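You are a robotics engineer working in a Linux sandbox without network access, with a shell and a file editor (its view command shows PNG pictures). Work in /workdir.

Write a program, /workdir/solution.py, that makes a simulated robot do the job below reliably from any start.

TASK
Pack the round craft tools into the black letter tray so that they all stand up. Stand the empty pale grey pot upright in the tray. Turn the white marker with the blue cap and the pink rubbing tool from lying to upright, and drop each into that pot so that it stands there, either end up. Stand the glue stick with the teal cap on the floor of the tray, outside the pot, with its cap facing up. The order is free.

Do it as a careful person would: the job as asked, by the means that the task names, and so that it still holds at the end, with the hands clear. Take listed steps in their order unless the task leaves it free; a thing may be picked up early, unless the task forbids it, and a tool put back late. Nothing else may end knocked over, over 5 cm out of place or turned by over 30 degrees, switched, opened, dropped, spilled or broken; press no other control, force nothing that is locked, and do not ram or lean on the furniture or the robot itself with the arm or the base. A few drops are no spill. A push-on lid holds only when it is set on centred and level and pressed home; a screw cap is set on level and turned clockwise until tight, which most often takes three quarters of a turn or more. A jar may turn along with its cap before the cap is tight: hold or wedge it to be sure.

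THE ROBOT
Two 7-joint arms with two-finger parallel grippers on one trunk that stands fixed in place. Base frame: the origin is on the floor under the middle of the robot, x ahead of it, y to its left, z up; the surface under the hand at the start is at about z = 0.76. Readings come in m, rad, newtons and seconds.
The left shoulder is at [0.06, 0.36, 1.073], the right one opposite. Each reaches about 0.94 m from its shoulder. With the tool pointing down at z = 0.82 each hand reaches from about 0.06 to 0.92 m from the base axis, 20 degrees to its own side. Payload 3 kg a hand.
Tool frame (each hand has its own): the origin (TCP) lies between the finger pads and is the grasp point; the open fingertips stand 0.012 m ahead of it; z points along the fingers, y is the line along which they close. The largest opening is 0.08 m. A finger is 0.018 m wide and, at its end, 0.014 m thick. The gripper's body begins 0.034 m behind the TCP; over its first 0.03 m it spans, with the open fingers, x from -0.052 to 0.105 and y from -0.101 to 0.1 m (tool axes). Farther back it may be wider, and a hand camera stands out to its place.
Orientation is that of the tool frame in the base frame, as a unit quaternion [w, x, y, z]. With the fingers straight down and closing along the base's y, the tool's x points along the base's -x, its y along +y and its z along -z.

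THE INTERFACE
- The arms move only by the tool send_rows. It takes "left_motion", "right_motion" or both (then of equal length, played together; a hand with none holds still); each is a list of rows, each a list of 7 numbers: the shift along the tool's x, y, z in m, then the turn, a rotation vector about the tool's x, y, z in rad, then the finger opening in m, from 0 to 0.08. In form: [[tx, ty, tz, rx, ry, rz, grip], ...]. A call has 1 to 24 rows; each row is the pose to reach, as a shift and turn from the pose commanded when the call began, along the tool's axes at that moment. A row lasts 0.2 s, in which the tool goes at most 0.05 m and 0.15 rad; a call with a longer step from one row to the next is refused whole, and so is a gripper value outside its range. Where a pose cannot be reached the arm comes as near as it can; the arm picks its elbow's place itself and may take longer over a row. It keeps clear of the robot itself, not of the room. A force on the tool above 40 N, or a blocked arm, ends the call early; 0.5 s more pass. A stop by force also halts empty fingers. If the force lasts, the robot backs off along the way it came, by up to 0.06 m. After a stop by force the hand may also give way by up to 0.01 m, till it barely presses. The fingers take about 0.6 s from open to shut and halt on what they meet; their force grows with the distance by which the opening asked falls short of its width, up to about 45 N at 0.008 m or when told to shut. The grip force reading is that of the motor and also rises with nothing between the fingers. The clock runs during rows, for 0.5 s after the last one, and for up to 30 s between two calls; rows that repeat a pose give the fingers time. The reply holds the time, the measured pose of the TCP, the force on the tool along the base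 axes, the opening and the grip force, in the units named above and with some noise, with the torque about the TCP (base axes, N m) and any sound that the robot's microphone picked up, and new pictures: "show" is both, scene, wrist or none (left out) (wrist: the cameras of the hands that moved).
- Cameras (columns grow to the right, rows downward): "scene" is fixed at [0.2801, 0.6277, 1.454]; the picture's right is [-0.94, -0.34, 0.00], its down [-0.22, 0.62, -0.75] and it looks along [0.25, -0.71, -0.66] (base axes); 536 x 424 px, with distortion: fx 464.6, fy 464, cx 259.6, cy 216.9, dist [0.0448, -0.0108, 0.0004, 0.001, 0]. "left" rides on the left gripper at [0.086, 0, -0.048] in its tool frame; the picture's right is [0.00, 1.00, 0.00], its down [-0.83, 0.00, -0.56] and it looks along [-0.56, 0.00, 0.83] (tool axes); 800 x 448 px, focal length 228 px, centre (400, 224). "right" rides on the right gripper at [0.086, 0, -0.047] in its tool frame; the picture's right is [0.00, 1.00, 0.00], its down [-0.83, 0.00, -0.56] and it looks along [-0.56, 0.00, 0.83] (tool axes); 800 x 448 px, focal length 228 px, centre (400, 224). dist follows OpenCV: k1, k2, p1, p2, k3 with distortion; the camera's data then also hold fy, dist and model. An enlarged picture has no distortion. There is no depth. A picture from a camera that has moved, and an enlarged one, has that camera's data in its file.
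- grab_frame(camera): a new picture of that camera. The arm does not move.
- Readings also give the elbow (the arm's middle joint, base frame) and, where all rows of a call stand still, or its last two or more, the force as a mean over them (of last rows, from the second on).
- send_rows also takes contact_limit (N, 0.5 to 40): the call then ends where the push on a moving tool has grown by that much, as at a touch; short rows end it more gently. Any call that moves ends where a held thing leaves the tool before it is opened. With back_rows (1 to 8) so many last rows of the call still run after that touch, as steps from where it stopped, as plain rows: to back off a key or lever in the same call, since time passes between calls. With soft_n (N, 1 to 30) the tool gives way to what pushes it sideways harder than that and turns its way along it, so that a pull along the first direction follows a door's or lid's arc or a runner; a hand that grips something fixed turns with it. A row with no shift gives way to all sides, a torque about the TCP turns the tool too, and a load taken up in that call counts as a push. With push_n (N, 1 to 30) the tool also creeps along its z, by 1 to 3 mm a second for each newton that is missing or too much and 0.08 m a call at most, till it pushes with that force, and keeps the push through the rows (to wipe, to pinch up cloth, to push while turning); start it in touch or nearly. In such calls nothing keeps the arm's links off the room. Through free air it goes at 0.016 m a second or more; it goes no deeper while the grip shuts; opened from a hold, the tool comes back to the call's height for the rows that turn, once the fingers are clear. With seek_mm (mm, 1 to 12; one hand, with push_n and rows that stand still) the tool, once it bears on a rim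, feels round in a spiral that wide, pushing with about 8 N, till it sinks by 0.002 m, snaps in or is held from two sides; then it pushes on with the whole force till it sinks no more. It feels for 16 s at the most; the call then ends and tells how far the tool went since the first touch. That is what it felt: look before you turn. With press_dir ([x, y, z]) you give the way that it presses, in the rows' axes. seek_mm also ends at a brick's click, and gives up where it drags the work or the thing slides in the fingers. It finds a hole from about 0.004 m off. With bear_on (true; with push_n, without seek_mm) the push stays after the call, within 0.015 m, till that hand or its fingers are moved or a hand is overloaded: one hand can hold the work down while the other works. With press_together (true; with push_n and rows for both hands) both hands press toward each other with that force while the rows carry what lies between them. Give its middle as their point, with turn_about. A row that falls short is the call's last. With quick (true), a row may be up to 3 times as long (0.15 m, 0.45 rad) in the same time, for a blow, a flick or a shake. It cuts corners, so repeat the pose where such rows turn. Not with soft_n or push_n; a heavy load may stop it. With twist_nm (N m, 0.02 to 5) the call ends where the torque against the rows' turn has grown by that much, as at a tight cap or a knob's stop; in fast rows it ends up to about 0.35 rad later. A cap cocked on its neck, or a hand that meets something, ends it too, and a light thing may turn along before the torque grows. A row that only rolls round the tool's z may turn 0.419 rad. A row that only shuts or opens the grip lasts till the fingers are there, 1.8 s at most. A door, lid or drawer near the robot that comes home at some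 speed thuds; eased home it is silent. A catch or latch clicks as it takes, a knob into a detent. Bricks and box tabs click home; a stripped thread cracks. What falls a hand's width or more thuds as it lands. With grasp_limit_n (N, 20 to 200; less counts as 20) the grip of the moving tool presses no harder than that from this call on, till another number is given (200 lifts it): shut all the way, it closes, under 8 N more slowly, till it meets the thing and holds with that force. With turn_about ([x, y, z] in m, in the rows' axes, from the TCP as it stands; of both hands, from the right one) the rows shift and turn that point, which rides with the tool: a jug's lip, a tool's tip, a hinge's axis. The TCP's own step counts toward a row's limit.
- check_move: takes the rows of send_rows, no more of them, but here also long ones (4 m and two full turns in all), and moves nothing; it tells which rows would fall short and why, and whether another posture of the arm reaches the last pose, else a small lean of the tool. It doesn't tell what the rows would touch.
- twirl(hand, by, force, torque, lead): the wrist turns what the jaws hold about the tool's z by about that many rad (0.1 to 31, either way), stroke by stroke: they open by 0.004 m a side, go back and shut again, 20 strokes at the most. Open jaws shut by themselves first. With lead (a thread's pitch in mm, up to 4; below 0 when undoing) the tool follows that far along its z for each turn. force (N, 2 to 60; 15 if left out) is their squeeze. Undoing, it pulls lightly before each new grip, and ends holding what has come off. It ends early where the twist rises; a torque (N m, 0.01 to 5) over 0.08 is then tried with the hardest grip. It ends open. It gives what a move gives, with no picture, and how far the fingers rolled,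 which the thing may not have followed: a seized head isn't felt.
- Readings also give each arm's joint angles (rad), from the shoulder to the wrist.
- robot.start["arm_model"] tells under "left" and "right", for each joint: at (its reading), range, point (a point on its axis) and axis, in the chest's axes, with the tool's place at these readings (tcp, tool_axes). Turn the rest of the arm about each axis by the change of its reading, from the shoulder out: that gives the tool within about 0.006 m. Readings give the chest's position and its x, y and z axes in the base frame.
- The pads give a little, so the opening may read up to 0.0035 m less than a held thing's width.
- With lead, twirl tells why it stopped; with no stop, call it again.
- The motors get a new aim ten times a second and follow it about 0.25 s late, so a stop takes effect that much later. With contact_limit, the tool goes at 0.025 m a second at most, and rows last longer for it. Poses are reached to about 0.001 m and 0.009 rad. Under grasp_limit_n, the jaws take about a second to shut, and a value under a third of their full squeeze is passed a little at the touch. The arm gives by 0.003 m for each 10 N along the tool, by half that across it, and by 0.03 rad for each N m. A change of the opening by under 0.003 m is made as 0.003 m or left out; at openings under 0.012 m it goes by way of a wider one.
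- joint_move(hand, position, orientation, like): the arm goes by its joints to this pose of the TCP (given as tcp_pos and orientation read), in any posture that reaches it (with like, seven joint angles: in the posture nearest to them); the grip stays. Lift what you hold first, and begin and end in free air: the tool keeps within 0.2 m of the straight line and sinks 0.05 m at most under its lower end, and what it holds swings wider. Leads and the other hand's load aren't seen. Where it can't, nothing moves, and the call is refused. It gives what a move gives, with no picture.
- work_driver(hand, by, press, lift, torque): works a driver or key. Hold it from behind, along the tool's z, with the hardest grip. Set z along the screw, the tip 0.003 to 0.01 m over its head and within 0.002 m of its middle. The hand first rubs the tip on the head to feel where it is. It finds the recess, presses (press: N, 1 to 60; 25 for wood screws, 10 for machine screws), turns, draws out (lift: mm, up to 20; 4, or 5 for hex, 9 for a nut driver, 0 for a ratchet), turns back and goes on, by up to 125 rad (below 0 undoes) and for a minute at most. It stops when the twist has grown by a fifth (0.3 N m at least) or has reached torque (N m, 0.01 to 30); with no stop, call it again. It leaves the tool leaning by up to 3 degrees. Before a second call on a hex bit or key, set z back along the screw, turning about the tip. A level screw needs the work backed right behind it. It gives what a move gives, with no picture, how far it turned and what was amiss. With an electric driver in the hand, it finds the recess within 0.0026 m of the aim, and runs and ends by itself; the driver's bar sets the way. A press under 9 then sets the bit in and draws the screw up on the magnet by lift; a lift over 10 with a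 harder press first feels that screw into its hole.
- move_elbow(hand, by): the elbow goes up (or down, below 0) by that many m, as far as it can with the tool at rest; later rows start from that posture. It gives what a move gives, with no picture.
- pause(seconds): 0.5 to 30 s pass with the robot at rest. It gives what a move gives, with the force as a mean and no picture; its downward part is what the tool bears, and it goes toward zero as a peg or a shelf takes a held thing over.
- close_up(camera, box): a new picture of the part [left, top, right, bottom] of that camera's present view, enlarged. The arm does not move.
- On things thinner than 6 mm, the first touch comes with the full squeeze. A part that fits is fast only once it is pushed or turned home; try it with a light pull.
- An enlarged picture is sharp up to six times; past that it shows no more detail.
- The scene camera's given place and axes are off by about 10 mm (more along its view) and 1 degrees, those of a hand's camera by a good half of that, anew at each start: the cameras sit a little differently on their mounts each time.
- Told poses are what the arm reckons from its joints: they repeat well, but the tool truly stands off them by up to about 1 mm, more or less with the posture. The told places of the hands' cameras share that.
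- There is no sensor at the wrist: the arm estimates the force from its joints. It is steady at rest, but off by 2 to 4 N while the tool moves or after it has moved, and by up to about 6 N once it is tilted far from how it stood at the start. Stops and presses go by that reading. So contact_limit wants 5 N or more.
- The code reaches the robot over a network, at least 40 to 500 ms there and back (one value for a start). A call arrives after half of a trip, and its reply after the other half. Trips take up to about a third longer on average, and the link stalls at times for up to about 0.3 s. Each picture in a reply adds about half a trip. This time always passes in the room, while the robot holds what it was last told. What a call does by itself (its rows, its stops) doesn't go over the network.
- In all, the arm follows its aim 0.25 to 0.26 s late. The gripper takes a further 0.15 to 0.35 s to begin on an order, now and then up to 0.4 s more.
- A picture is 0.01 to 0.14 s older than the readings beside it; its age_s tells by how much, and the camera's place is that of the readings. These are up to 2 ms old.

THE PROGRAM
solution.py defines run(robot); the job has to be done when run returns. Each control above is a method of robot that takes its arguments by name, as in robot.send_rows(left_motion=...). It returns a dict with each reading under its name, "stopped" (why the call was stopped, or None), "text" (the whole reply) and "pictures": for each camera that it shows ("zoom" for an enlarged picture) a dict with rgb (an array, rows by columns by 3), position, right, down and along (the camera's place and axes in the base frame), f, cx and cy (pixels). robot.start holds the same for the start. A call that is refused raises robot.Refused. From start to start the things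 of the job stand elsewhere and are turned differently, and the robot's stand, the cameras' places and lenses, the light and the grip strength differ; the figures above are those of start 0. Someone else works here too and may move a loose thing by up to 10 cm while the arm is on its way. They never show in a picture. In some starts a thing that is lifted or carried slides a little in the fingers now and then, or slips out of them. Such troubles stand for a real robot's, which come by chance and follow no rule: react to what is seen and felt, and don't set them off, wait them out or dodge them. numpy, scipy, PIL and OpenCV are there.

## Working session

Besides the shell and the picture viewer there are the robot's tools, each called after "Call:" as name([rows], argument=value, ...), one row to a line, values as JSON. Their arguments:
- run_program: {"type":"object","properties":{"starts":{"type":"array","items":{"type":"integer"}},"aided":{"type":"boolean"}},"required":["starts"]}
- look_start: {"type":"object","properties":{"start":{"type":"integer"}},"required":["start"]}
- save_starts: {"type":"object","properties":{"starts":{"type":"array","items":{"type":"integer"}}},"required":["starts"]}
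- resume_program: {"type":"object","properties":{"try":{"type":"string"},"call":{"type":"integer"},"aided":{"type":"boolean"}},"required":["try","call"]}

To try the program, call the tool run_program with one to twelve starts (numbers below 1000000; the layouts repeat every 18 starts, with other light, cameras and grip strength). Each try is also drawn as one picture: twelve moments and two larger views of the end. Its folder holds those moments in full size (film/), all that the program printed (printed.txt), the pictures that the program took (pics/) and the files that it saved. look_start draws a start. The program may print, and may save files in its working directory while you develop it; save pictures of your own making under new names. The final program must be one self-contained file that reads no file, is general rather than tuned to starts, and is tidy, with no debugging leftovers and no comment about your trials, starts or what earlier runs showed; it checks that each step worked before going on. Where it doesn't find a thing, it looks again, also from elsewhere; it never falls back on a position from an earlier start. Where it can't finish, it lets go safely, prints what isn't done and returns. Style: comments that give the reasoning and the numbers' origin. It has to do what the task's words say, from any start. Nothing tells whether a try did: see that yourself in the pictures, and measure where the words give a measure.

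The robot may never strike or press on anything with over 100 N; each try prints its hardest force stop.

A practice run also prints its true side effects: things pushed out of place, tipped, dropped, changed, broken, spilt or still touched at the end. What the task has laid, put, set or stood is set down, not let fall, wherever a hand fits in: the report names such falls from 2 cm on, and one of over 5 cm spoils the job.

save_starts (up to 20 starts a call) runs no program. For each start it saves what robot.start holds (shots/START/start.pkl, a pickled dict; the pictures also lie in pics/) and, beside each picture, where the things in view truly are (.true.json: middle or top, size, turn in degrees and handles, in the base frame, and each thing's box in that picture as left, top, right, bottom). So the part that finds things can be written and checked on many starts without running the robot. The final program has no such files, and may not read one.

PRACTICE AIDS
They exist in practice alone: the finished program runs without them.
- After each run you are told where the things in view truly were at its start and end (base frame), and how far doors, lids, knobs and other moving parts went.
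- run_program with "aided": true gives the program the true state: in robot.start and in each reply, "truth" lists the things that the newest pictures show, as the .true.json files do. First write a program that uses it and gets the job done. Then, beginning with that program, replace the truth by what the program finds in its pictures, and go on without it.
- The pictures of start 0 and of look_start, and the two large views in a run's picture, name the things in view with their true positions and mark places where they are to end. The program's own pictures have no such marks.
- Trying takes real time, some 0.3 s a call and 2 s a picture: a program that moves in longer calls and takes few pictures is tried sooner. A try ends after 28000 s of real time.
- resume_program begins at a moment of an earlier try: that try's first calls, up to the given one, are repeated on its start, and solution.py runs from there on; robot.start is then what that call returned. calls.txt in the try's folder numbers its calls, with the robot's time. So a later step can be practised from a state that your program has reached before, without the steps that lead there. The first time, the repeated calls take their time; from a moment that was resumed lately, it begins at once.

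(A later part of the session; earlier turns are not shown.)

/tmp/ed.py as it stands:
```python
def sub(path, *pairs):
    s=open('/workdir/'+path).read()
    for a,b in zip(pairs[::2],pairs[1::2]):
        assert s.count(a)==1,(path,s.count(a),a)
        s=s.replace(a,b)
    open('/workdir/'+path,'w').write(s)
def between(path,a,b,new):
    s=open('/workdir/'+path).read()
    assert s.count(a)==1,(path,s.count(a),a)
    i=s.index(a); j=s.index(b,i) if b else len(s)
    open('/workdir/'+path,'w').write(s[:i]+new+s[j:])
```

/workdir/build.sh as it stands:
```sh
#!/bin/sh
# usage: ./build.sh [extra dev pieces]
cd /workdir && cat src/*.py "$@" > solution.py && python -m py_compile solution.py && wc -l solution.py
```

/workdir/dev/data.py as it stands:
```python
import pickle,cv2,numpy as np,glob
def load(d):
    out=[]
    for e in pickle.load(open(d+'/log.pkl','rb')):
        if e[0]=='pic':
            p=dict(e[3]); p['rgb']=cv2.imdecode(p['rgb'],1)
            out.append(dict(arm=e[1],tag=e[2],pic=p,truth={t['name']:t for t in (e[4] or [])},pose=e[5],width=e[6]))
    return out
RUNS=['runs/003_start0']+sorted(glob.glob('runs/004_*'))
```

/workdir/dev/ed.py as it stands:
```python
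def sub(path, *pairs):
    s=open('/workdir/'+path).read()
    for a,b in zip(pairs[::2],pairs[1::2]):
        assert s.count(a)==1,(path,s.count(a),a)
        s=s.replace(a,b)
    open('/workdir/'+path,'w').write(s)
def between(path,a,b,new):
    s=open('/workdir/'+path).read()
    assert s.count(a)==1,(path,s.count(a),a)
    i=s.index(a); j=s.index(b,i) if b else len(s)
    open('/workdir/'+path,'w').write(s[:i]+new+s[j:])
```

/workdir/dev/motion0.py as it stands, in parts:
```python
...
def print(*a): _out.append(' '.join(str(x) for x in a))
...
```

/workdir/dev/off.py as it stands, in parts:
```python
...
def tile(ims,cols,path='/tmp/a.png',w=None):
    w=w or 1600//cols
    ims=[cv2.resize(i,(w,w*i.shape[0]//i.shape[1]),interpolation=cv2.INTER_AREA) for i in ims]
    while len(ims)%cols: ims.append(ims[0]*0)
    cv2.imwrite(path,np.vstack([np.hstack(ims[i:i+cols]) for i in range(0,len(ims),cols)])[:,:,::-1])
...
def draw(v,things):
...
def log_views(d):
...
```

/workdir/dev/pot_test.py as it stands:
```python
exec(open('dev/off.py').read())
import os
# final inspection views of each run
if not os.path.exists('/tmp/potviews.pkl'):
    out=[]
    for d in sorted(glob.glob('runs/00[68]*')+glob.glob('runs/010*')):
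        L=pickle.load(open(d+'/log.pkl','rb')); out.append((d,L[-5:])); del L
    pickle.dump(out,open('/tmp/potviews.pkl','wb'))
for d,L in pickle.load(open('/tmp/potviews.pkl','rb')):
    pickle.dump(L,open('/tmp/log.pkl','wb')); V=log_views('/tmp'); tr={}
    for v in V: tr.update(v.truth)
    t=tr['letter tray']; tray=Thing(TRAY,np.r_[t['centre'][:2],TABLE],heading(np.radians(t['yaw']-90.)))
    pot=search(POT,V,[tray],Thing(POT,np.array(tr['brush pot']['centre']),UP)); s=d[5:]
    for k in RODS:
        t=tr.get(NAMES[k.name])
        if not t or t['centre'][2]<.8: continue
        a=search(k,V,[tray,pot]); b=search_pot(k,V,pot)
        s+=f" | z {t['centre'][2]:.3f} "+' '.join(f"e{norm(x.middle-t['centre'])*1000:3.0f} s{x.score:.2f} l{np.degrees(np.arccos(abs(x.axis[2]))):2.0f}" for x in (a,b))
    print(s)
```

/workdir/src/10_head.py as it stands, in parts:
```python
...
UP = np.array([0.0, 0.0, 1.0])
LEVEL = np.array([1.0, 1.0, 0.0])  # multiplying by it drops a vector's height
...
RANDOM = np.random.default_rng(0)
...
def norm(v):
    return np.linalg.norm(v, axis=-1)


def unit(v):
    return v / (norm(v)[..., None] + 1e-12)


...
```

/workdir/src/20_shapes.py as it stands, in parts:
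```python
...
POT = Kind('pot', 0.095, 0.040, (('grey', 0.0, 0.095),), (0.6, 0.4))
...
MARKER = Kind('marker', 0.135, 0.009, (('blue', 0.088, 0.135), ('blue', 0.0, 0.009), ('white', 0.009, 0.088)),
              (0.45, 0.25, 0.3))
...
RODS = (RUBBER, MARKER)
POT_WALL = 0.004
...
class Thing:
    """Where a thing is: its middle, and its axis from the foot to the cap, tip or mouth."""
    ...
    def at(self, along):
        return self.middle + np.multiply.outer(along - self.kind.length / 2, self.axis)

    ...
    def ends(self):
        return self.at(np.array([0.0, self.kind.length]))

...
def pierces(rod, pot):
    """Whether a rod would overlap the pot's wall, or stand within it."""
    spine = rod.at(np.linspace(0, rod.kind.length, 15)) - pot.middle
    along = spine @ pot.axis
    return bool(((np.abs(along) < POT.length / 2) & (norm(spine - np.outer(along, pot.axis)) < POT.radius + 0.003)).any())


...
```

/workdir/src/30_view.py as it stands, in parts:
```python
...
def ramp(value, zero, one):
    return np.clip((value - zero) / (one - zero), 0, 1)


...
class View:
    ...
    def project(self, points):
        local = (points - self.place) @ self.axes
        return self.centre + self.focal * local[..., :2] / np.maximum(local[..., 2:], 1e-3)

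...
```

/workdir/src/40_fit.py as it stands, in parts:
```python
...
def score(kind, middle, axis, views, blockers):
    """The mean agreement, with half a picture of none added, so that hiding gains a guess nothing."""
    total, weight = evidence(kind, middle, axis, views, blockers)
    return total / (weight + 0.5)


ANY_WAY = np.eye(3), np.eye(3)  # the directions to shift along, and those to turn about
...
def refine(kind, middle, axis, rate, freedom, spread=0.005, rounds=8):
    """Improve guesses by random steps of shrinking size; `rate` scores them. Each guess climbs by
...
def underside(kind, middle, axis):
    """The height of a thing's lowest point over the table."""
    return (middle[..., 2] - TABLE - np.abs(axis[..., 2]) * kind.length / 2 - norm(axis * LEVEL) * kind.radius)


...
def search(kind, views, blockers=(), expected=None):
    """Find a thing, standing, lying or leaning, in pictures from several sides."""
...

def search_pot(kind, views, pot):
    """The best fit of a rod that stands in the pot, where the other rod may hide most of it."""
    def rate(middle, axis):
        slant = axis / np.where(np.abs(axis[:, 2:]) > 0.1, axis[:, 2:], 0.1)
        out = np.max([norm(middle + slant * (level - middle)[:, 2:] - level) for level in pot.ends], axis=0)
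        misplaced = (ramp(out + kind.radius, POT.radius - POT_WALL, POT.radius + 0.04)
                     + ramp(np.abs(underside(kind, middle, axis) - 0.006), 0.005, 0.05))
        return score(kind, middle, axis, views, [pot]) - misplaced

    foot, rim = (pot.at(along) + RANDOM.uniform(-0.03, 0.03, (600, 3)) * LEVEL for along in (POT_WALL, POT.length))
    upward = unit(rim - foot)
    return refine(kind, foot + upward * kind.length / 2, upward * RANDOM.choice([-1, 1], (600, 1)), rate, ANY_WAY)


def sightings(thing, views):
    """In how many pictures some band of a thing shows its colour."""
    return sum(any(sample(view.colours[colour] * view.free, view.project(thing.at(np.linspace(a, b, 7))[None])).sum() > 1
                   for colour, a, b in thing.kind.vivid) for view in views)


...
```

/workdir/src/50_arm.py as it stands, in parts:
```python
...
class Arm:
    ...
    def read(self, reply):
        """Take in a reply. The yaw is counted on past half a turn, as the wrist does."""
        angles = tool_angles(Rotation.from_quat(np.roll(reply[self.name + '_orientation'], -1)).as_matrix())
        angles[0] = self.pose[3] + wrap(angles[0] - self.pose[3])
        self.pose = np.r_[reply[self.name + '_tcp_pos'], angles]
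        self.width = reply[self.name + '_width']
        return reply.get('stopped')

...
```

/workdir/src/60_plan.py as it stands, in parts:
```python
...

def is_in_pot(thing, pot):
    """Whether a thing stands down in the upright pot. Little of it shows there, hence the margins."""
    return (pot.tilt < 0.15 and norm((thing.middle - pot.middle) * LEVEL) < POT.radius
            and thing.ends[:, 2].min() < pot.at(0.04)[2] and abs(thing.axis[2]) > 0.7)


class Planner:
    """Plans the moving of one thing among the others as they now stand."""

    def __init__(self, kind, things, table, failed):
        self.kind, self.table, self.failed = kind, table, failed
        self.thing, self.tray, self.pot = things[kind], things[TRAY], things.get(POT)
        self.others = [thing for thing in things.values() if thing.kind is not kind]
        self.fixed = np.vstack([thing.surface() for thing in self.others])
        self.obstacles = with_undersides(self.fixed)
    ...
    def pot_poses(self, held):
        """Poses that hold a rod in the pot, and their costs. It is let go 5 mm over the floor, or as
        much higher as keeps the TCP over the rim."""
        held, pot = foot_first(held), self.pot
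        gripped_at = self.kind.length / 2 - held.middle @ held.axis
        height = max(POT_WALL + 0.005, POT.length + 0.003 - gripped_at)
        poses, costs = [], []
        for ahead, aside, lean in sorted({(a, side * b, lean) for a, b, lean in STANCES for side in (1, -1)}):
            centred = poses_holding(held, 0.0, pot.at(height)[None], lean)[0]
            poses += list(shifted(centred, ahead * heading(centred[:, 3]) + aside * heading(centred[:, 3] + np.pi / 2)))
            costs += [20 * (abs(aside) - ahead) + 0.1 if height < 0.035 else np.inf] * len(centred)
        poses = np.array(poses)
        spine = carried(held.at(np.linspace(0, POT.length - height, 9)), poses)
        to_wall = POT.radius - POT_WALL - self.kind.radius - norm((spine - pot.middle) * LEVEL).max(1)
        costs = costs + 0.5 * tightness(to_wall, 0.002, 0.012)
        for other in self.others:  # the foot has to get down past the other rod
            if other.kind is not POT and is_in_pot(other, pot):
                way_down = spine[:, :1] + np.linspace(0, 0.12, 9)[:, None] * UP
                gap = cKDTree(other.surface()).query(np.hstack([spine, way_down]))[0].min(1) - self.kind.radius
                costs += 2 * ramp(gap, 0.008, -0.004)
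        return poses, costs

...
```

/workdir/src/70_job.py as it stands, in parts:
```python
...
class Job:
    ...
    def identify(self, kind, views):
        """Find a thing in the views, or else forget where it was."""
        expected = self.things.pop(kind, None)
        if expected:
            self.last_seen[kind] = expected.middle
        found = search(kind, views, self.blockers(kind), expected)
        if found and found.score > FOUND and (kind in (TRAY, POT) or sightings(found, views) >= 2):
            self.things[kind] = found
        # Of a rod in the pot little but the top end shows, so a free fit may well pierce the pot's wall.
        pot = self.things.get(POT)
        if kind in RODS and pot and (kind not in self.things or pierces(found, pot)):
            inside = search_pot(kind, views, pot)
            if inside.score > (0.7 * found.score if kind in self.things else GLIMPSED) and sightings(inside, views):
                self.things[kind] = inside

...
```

```bash
cd /workdir && python - <<'E'
exec(open('dev/ed.py').read())
between('src/40_fit.py','def search_pot(','def sightings','''def search_pot(kind, views, pot):
    """The best fit of a rod in the pot, where the other rod may hide most of it or hold it off the floor."""
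    def rate(middle, axis):
        upward = axis * np.sign(axis[:, 2:])
        at_rim = middle + upward * (pot.ends[1] - middle)[:, 2:] / np.maximum(upward[:, 2:], 0.1)
        out = norm((np.array([middle - upward * kind.length / 2, at_rim]) - pot.middle) * LEVEL).max(0) + kind.radius
        low = underside(kind, middle, axis)
        doubt = ramp(out, POT.radius - POT_WALL, 0.08) + ramp(low, 0.001, -0.045) + 0.04 * ramp(low, 0.011, 0.02)
        return score(kind, middle, axis, views, [pot]) - doubt

    foot, rim = (pot.at(along) + RANDOM.uniform(-0.03, 0.03, (900, 3)) * LEVEL
                 for along in (POT_WALL + RANDOM.uniform(-0.05, 0.05, 900).clip(0), POT.length))
    upward = unit(rim - foot)
    return refine(kind, foot + upward * kind.length / 2, upward * RANDOM.choice([-1, 1], (900, 1)), rate, ANY_WAY, rounds=12)


''')
sub('dev/pot_test.py',"glob.glob('runs/010*'))","glob.glob('runs/01[02]*'))",
"""f"e{norm(x.middle-t['centre'])*1000:3.0f} s{x.score:.2f} l""","""f"e{norm(x.middle-t['centre'])*1000:3.0f} f{(x.ends[:,2].min()-pot.ends[0,2])*1000:3.0f} s{x.score:.2f} l""")
E
rm -f /tmp/potviews.pkl; python dev/pot_test.py
```

```text
006_start18 | z 0.826 e  7 f  3 s0.44 l18 e  8 f  7 s0.46 l27 | z 0.833 e  5 f  5 s0.56 l24 e  5 f  5 s0.56 l24
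006_start20 | z 0.826 e 13 f  1 s0.51 l12 e  6 f  1 s0.49 l11 | z 0.833 e 20 f  0 s0.45 l 6 e  2 f  8 s0.42 l22
006_start25 | z 0.817 e  7 f  1 s0.51 l27 e  7 f  2 s0.51 l27 | z 0.833 e 25 f -1 s0.40 l10 e  2 f  7 s0.45 l22
006_start27 | z 0.826 e  6 f -2 s0.48 l 9 e  5 f -1 s0.48 l 7 | z 0.835 e  2 f  5 s0.52 l16 e  1 f  6 s0.56 l17
008_start34 | z 0.827 e  5 f  2 s0.44 l16 e  5 f  3 s0.45 l16 | z 0.832 e  4 f  4 s0.57 l24 e  3 f  5 s0.57 l24
008_start35 | z 0.825 e  6 f  1 s0.46 l14 e  6 f  5 s0.48 l15 | z 0.830 e  3 f  6 s0.52 l30 e  3 f  7 s0.54 l30
008_start39 | z 0.827 e 22 f -5 s0.47 l 2 e  5 f  3 s0.45 l19 | z 0.834 e  4 f  3 s0.56 l19 e  3 f  5 s0.57 l19
008_start40 | z 0.813 e  3 f -1 s0.63 l30 e  4 f -0 s0.62 l30 | z 0.838 e  7 f  0 s0.53 l 1 e  3 f  6 s0.57 l 0
008_start41 | z 0.826 e  5 f  1 s0.45 l14 e 12 f  9 s0.46 l25 | z 0.830 e  3 f  6 s0.51 l31 e  2 f  8 s0.53 l31
008_start44 | z 0.827 e  6 f  0 s0.39 l16 e  4 f  5 s0.38 l20 | z 0.835 e 21 f -0 s0.35 l 4 e  4 f  7 s0.43 l14
010_start42 | z 0.815 e  6 f  3 s0.58 l39 e  3 f  2 s0.57 l32 | z 0.830 e  3 f  6 s0.50 l30 e  3 f  7 s0.52 l30
010_start57 | z 0.827 e  6 f  1 s0.51 l12 e  6 f  1 s0.50 l11 | z 0.834 e  4 f  3 s0.51 l19 e  3 f  4 s0.51 l20
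010_start58 | z 0.835 e 14 f -0 s0.36 l 8 e  4 f  8 s0.48 l17
010_start59 | z 0.826 e  5 f  1 s0.57 l13 e  5 f  3 s0.59 l11 | z 0.835 e  3 f  1 s0.46 l 2 e  2 f  4 s0.48 l 2
010_start62 | z 0.827 e  6 f  1 s0.56 l 9 e  5 f  4 s0.58 l 9 | z 0.835 e  4 f  2 s0.52 l13 e  2 f  5 s0.54 l13
012_start49 | z 0.824 e  3 f  1 s0.54 l13 e  4 f  2 s0.54 l12 | z 0.833 e  2 f  7 s0.48 l22 e  2 f  9 s0.55 l23
012_start50 | z 0.827 e  6 f  1 s0.43 l12 e  6 f  2 s0.43 l14 | z 0.834 e  3 f  4 s0.53 l22 e  1 f  7 s0.56 l23
012_start51 | z 0.826 e  5 f  1 s0.57 l13 e  6 f  4 s0.56 l 8 | z 0.835 e  3 f  2 s0.57 l11 e  1 f  4 s0.57 l12
012_start52 | z 0.825 e  6 f  2 s0.50 l14 e  7 f  4 s0.51 l14 | z 0.834 e 13 f -0 s0.44 l13 e  3 f  8 s0.51 l21
012_start53 | z 0.827 e  5 f  1 s0.52 l15 e  4 f  2 s0.52 l16 | z 0.833 e  8 f  2 s0.39 l14 e  2 f  8 s0.47 l21
012_start54 | z 0.824 e  3 f  1 s0.50 l15 e  6 f  3 s0.51 l18 | z 0.833 e  3 f  3 s0.56 l21 e  1 f  5 s0.58 l22
012_start55 | z 0.814 e  7 f  3 s0.58 l34 e  7 f  4 s0.58 l32 | z 0.868 e 36 f  1 s0.32 l 8 e 25 f 12 s0.35 l 9
012_start56 | z 0.827 e  7 f  1 s0.53 l10 e  7 f  1 s0.54 l11 | z 0.834 e  4 f  5 s0.41 l22 e  3 f  8 s0.44 l21
012_start60 | z 0.825 e  2 f  1 s0.47 l 8 e  2 f  1 s0.47 l 8 | z 0.834 e  5 f  4 s0.57 l22 e  4 f  5 s0.58 l21
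012_start61 | z 0.827 e  6 f  0 s0.58 l19 e  4 f  4 s0.61 l19 | z 0.834 e  2 f  5 s0.44 l20 e  2 f  7 s0.45 l20
012_start63 | z 0.825 e  4 f  2 s0.38 l 7 e  4 f  2 s0.39 l 6 | z 0.832 e 22 f  0 s0.40 l12 e  1 f  7 s0.52 l23
012_start76 | z 0.827 e 10 f -3 s0.26 l 8 e 11 f  7 s0.26 l26 | z 0.836 e  5 f  3 s0.44 l10 e  4 f  6 s0.47 l10
```

```bash
cd /workdir && cat > /tmp/t.py <<'E'
exec(open('dev/off.py').read())
V=log_views('runs/012_start55')
for W in (V[47:51],V[60:64]):
    tr={}
    for v in W: tr.update(v.truth)
    pot=Thing(POT,np.array(tr['brush pot']['centre']),UP); pot=search(POT,W,[],pot); t=tr['marker pen']; c=np.array(t['centre'])
    for sg in (1,-1):
        ax=unit(UP+RANDOM.normal(0,.15,(300,3))*LEVEL)*sg
        b=refine(MARKER,c+RANDOM.normal(0,.002,(300,3)),ax,lambda m,a:score(MARKER,m,a,W,[pot]),ANY_WAY)
        up=b.axis*np.sign(b.axis[2]); foot=b.middle-up*MARKER.length/2; rim=foot+up*(pot.ends[1,2]-foot[2])/up[2]
        print(sg,(b.middle-c)*1000,b.axis,b.score,foot-pot.ends[0],rim-pot.ends[0])
    print([ (round(x.score,2),round(norm(x.middle-c)*1000)) for x in [search_pot(MARKER,W,pot) for _ in range(6)]])
p=search_pot(MARKER,W,pot)
ims=[]
for v in W:
    u=v.project(pot.ends[1]).astype(int); 
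    for th in ([],[b],[p]):
        im=np.pad(draw(v,th),((100,100),(100,100),(0,0)))[u[1]:u[1]+200,u[0]:u[0]+200]; ims.append(cv2.resize(im,(400,400),interpolation=cv2.INTER_CUBIC))
tile(ims[0::3]+ims[1::3]+ims[2::3],4,w=330)
E
python /tmp/t.py
```

```text
1 [-0.758  0.73   0.227] [-0.086  0.171  0.982] 0.4571697366289624 [-0.013  0.01   0.037] [-0.018  0.02   0.095]
-1 [-0.768  1.377  0.839] [ 0.085 -0.158 -0.984] 0.48757678366699464 [-0.013  0.011  0.037] [-0.018  0.02   0.095]
[(np.float64(0.34), 30), (np.float64(0.34), 29), (np.float64(0.33), 29), (np.float64(0.34), 30), (np.float64(0.42), 1), (np.float64(0.31), 31)]
1 [-0.852  2.257 -1.067] [-0.089  0.152  0.984] 0.47408843816911256 [-0.013  0.012  0.036] [-0.018  0.021  0.095]
-1 [-1.49   1.527 -0.776] [ 0.082 -0.161 -0.984] 0.543945250252812 [-0.014  0.011  0.036] [-0.019  0.021  0.095]
[(np.float64(0.47), 1), (np.float64(0.5), 2), (np.float64(0.35), 26), (np.float64(0.35), 19), (np.float64(0.48), 1), (np.float64(0.41), 3)]
```

View /tmp/a.png

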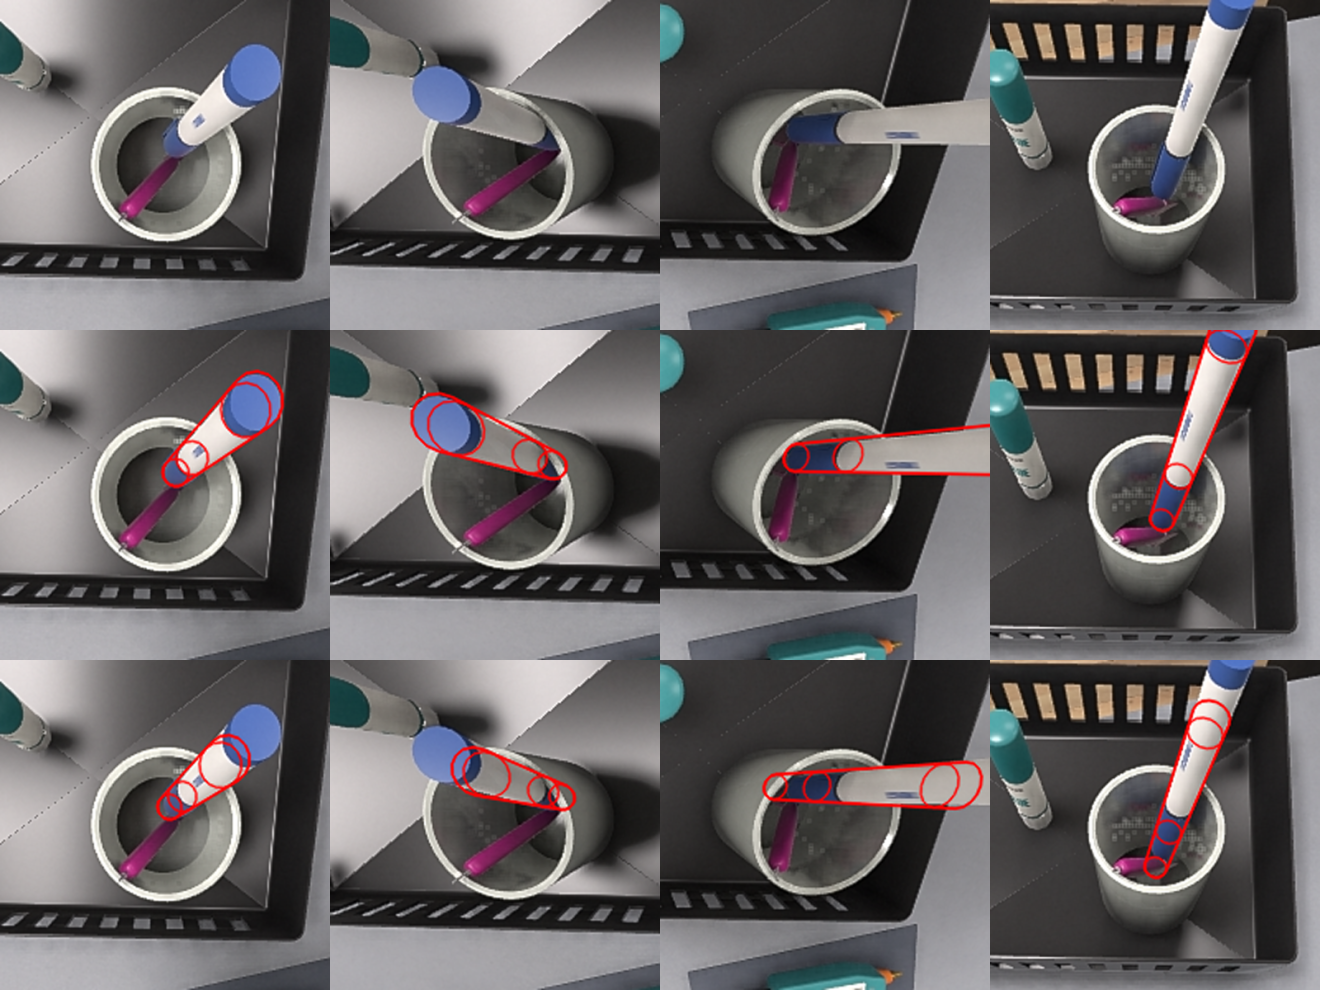

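```bash
cd /workdir && python - <<'E'
exec(open('dev/ed.py').read())
between('src/40_fit.py','    foot, rim = (pot.at(along) + RANDOM','def sightings','''    foot, rim = (pot.at(along) + RANDOM.uniform(-0.03, 0.03, (600, 3)) * LEVEL for along in (POT_WALL, POT.length))
    upward, ends = unit(rim - foot), RANDOM.choice([-1, 1], (600, 1))
    found = refine(kind, foot + upward * kind.length / 2, upward * ends, rate, ANY_WAY)
    # Its flanks fit at any height and either way round, so all of that gets a second climb.
    rises = RANDOM.uniform(-0.02, 0.06, (600, 1)).clip(0) * np.sign(found.axis[2])
    return refine(kind, found.middle + rises * (found.axis + RANDOM.normal(0, 0.1, (600, 3))), found.axis * ends, rate, ANY_WAY)


''')
E
python /tmp/t.py
```

```text
1 [-0.758  0.73   0.227] [-0.086  0.171  0.982] 0.4571697366289624 [-0.013  0.01   0.037] [-0.018  0.02   0.095]
-1 [-0.768  1.377  0.839] [ 0.085 -0.158 -0.984] 0.48757678366699464 [-0.013  0.011  0.037] [-0.018  0.02   0.095]
[(np.float64(0.45), 1), (np.float64(0.45), 1), (np.float64(0.45), 2), (np.float64(0.45), 2), (np.float64(0.45), 1), (np.float64(0.45), 1)]
1 [-0.858  1.983 -1.212] [-0.088  0.155  0.984] 0.47311820204981664 [-0.013  0.012  0.036] [-0.018  0.021  0.095]
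-1 [-1.329  1.273 -0.926] [ 0.081 -0.172 -0.982] 0.5434123094292602 [-0.014  0.01   0.036] [-0.018  0.02   0.095]
[(np.float64(0.5), 2), (np.float64(0.5), 1), (np.float64(0.5), 2), (np.float64(0.31), 36), (np.float64(0.5), 1), (np.float64(0.5), 2)]
```

```bash
cd /workdir && python - <<'E'
exec(open('dev/ed.py').read())
between('src/40_fit.py','    found = refine(kind, foot + upward * kind.length / 2','def sightings','''    # Its flanks fit fairly well at any height, so each height gets a climb of its own.
    return max((refine(kind, foot + upward * (kind.length / 2 + rise), upward * ends, rate, ANY_WAY)
                for rise in (0.0, 0.015, 0.03, 0.045)), key=lambda thing: thing.score)


''')
E
python /tmp/t.py;  python dev/pot_test.py | sed 's/ e *[0-9]* f *[-0-9]* s[.0-9]* l *[0-9]* e/ e/g'
```

```text
1 [-0.758  0.73   0.227] [-0.086  0.171  0.982] 0.4571697366289624 [-0.013  0.01   0.037] [-0.018  0.02   0.095]
-1 [-0.768  1.377  0.839] [ 0.085 -0.158 -0.984] 0.48757678366699464 [-0.013  0.011  0.037] [-0.018  0.02   0.095]
[(np.float64(0.44), 2), (np.float64(0.43), 2), (np.float64(0.43), 2), (np.float64(0.44), 1), (np.float64(0.45), 2), (np.float64(0.44), 2)]
1 [-1.007  2.199 -1.297] [-0.085  0.152  0.985] 0.4740088524585285 [-0.013  0.012  0.036] [-0.018  0.021  0.095]
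-1 [-1.595  1.502 -0.994] [ 0.075 -0.166 -0.983] 0.5447181212570531 [-0.014  0.011  0.036] [-0.019  0.021  0.095]
[(np.float64(0.5), 1), (np.float64(0.5), 1), (np.float64(0.5), 1), (np.float64(0.5), 1), (np.float64(0.49), 2), (np.float64(0.5), 2)]
006_start18 | z 0.826 e  7 f  7 s0.45 l24 | z 0.833 e  5 f  5 s0.56 l24
006_start20 | z 0.826 e  6 f -0 s0.49 l13 | z 0.833 e  3 f  9 s0.42 l22
006_start25 | z 0.817 e  4 f  1 s0.51 l31 | z 0.833 e  3 f  8 s0.44 l21
006_start27 | z 0.826 e  5 f -0 s0.48 l 9 | z 0.835 e  5 f  9 s0.55 l21
008_start34 | z 0.827 e  5 f  2 s0.45 l16 | z 0.832 e  3 f  6 s0.57 l25
008_start35 | z 0.825 e  6 f  3 s0.47 l15 | z 0.830 e  3 f  7 s0.46 l30
008_start39 | z 0.827 e  7 f  6 s0.46 l15 | z 0.834 e  3 f  4 s0.57 l19
008_start40 | z 0.813 e  4 f -0 s0.62 l30 | z 0.838 e  3 f  7 s0.56 l 0
008_start41 | z 0.826 e 12 f  9 s0.46 l27 | z 0.830 e  2 f  8 s0.53 l31
008_start44 | z 0.827 e  7 f -1 s0.40 l18 | z 0.835 e  2 f  7 s0.44 l15
010_start42 | z 0.815 e  3 f  1 s0.57 l31 | z 0.830 e  3 f  7 s0.52 l30
010_start57 | z 0.827 e  6 f  1 s0.51 l12 | z 0.834 e  3 f  4 s0.51 l19
010_start58 | z 0.835 e  5 f  8 s0.48 l16
010_start59 | z 0.826 e  5 f  2 s0.58 l12 | z 0.835 e  1 f  4 s0.48 l 1
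010_start62 | z 0.827 e  4 f  4 s0.58 l10 | z 0.835 e  2 f  5 s0.54 l13
012_start49 | z 0.824 e  6 f  3 s0.54 l18 | z 0.833 e  2 f  8 s0.54 l22
012_start50 | z 0.827 e  6 f  2 s0.43 l12 | z 0.834 e  1 f  7 s0.56 l23
012_start51 | z 0.826 e  5 f  3 s0.57 l14 | z 0.835 e  2 f  4 s0.57 l12
012_start52 | z 0.825 e  7 f  3 s0.51 l14 | z 0.834 e  3 f  7 s0.51 l21
012_start53 | z 0.827 e  4 f  2 s0.52 l14 | z 0.833 e  2 f  8 s0.47 l20
012_start54 | z 0.824 e  6 f  3 s0.51 l18 | z 0.833 e  1 f  6 s0.57 l22
012_start55 | z 0.814 e  7 f  5 s0.58 l33 | z 0.868 e  2 f 37 s0.50 l11
012_start56 | z 0.827 e  7 f  2 s0.54 l10 | z 0.834 e  2 f  7 s0.43 l23
012_start60 | z 0.825 e  2 f  2 s0.47 l 8 | z 0.834 e  4 f  5 s0.58 l22
012_start61 | z 0.827 e  3 f  5 s0.60 l19 | z 0.834 e  3 f  8 s0.49 l21
012_start63 | z 0.825 e  5 f  5 s0.37 l13 | z 0.832 e  2 f  9 s0.53 l24
012_start76 | z 0.827 e 12 f  5 s0.26 l26 | z 0.836 e  5 f  5 s0.47 l 9
```

```bash
cd /workdir && python - <<'E'
exec(open('dev/ed.py').read())
between('src/60_plan.py','def is_in_pot(','class Planner','''def is_in_pot(thing, pot):
    """Whether a thing stands on the floor of the upright pot. Its foot is fitted to about 0.01 m."""
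    return (pot.tilt < 0.15 and norm((thing.middle - pot.middle) * LEVEL) < POT.radius
            and thing.ends[:, 2].min() < pot.at(0.02)[2] and abs(thing.axis[2]) > 0.7)


''')
sub('src/60_plan.py',"if other.kind is not POT and is_in_pot(other, pot):","if other.kind in RODS and pierces(other, pot):")
sub('src/70_job.py',"if kind in RODS and pot and (kind not in self.things or pierces(found, pot)):",
"if kind in RODS and pot and pot.tilt < 0.4 and (kind not in self.things or pierces(found, pot)):")
E
./build.sh dev/trace.py; df -h /workdir | tail -1; du -sh runs
```

```text
1661 solution.py
/dev/vda        252G  6.2G   76G   8% /
4.4G	runs
```

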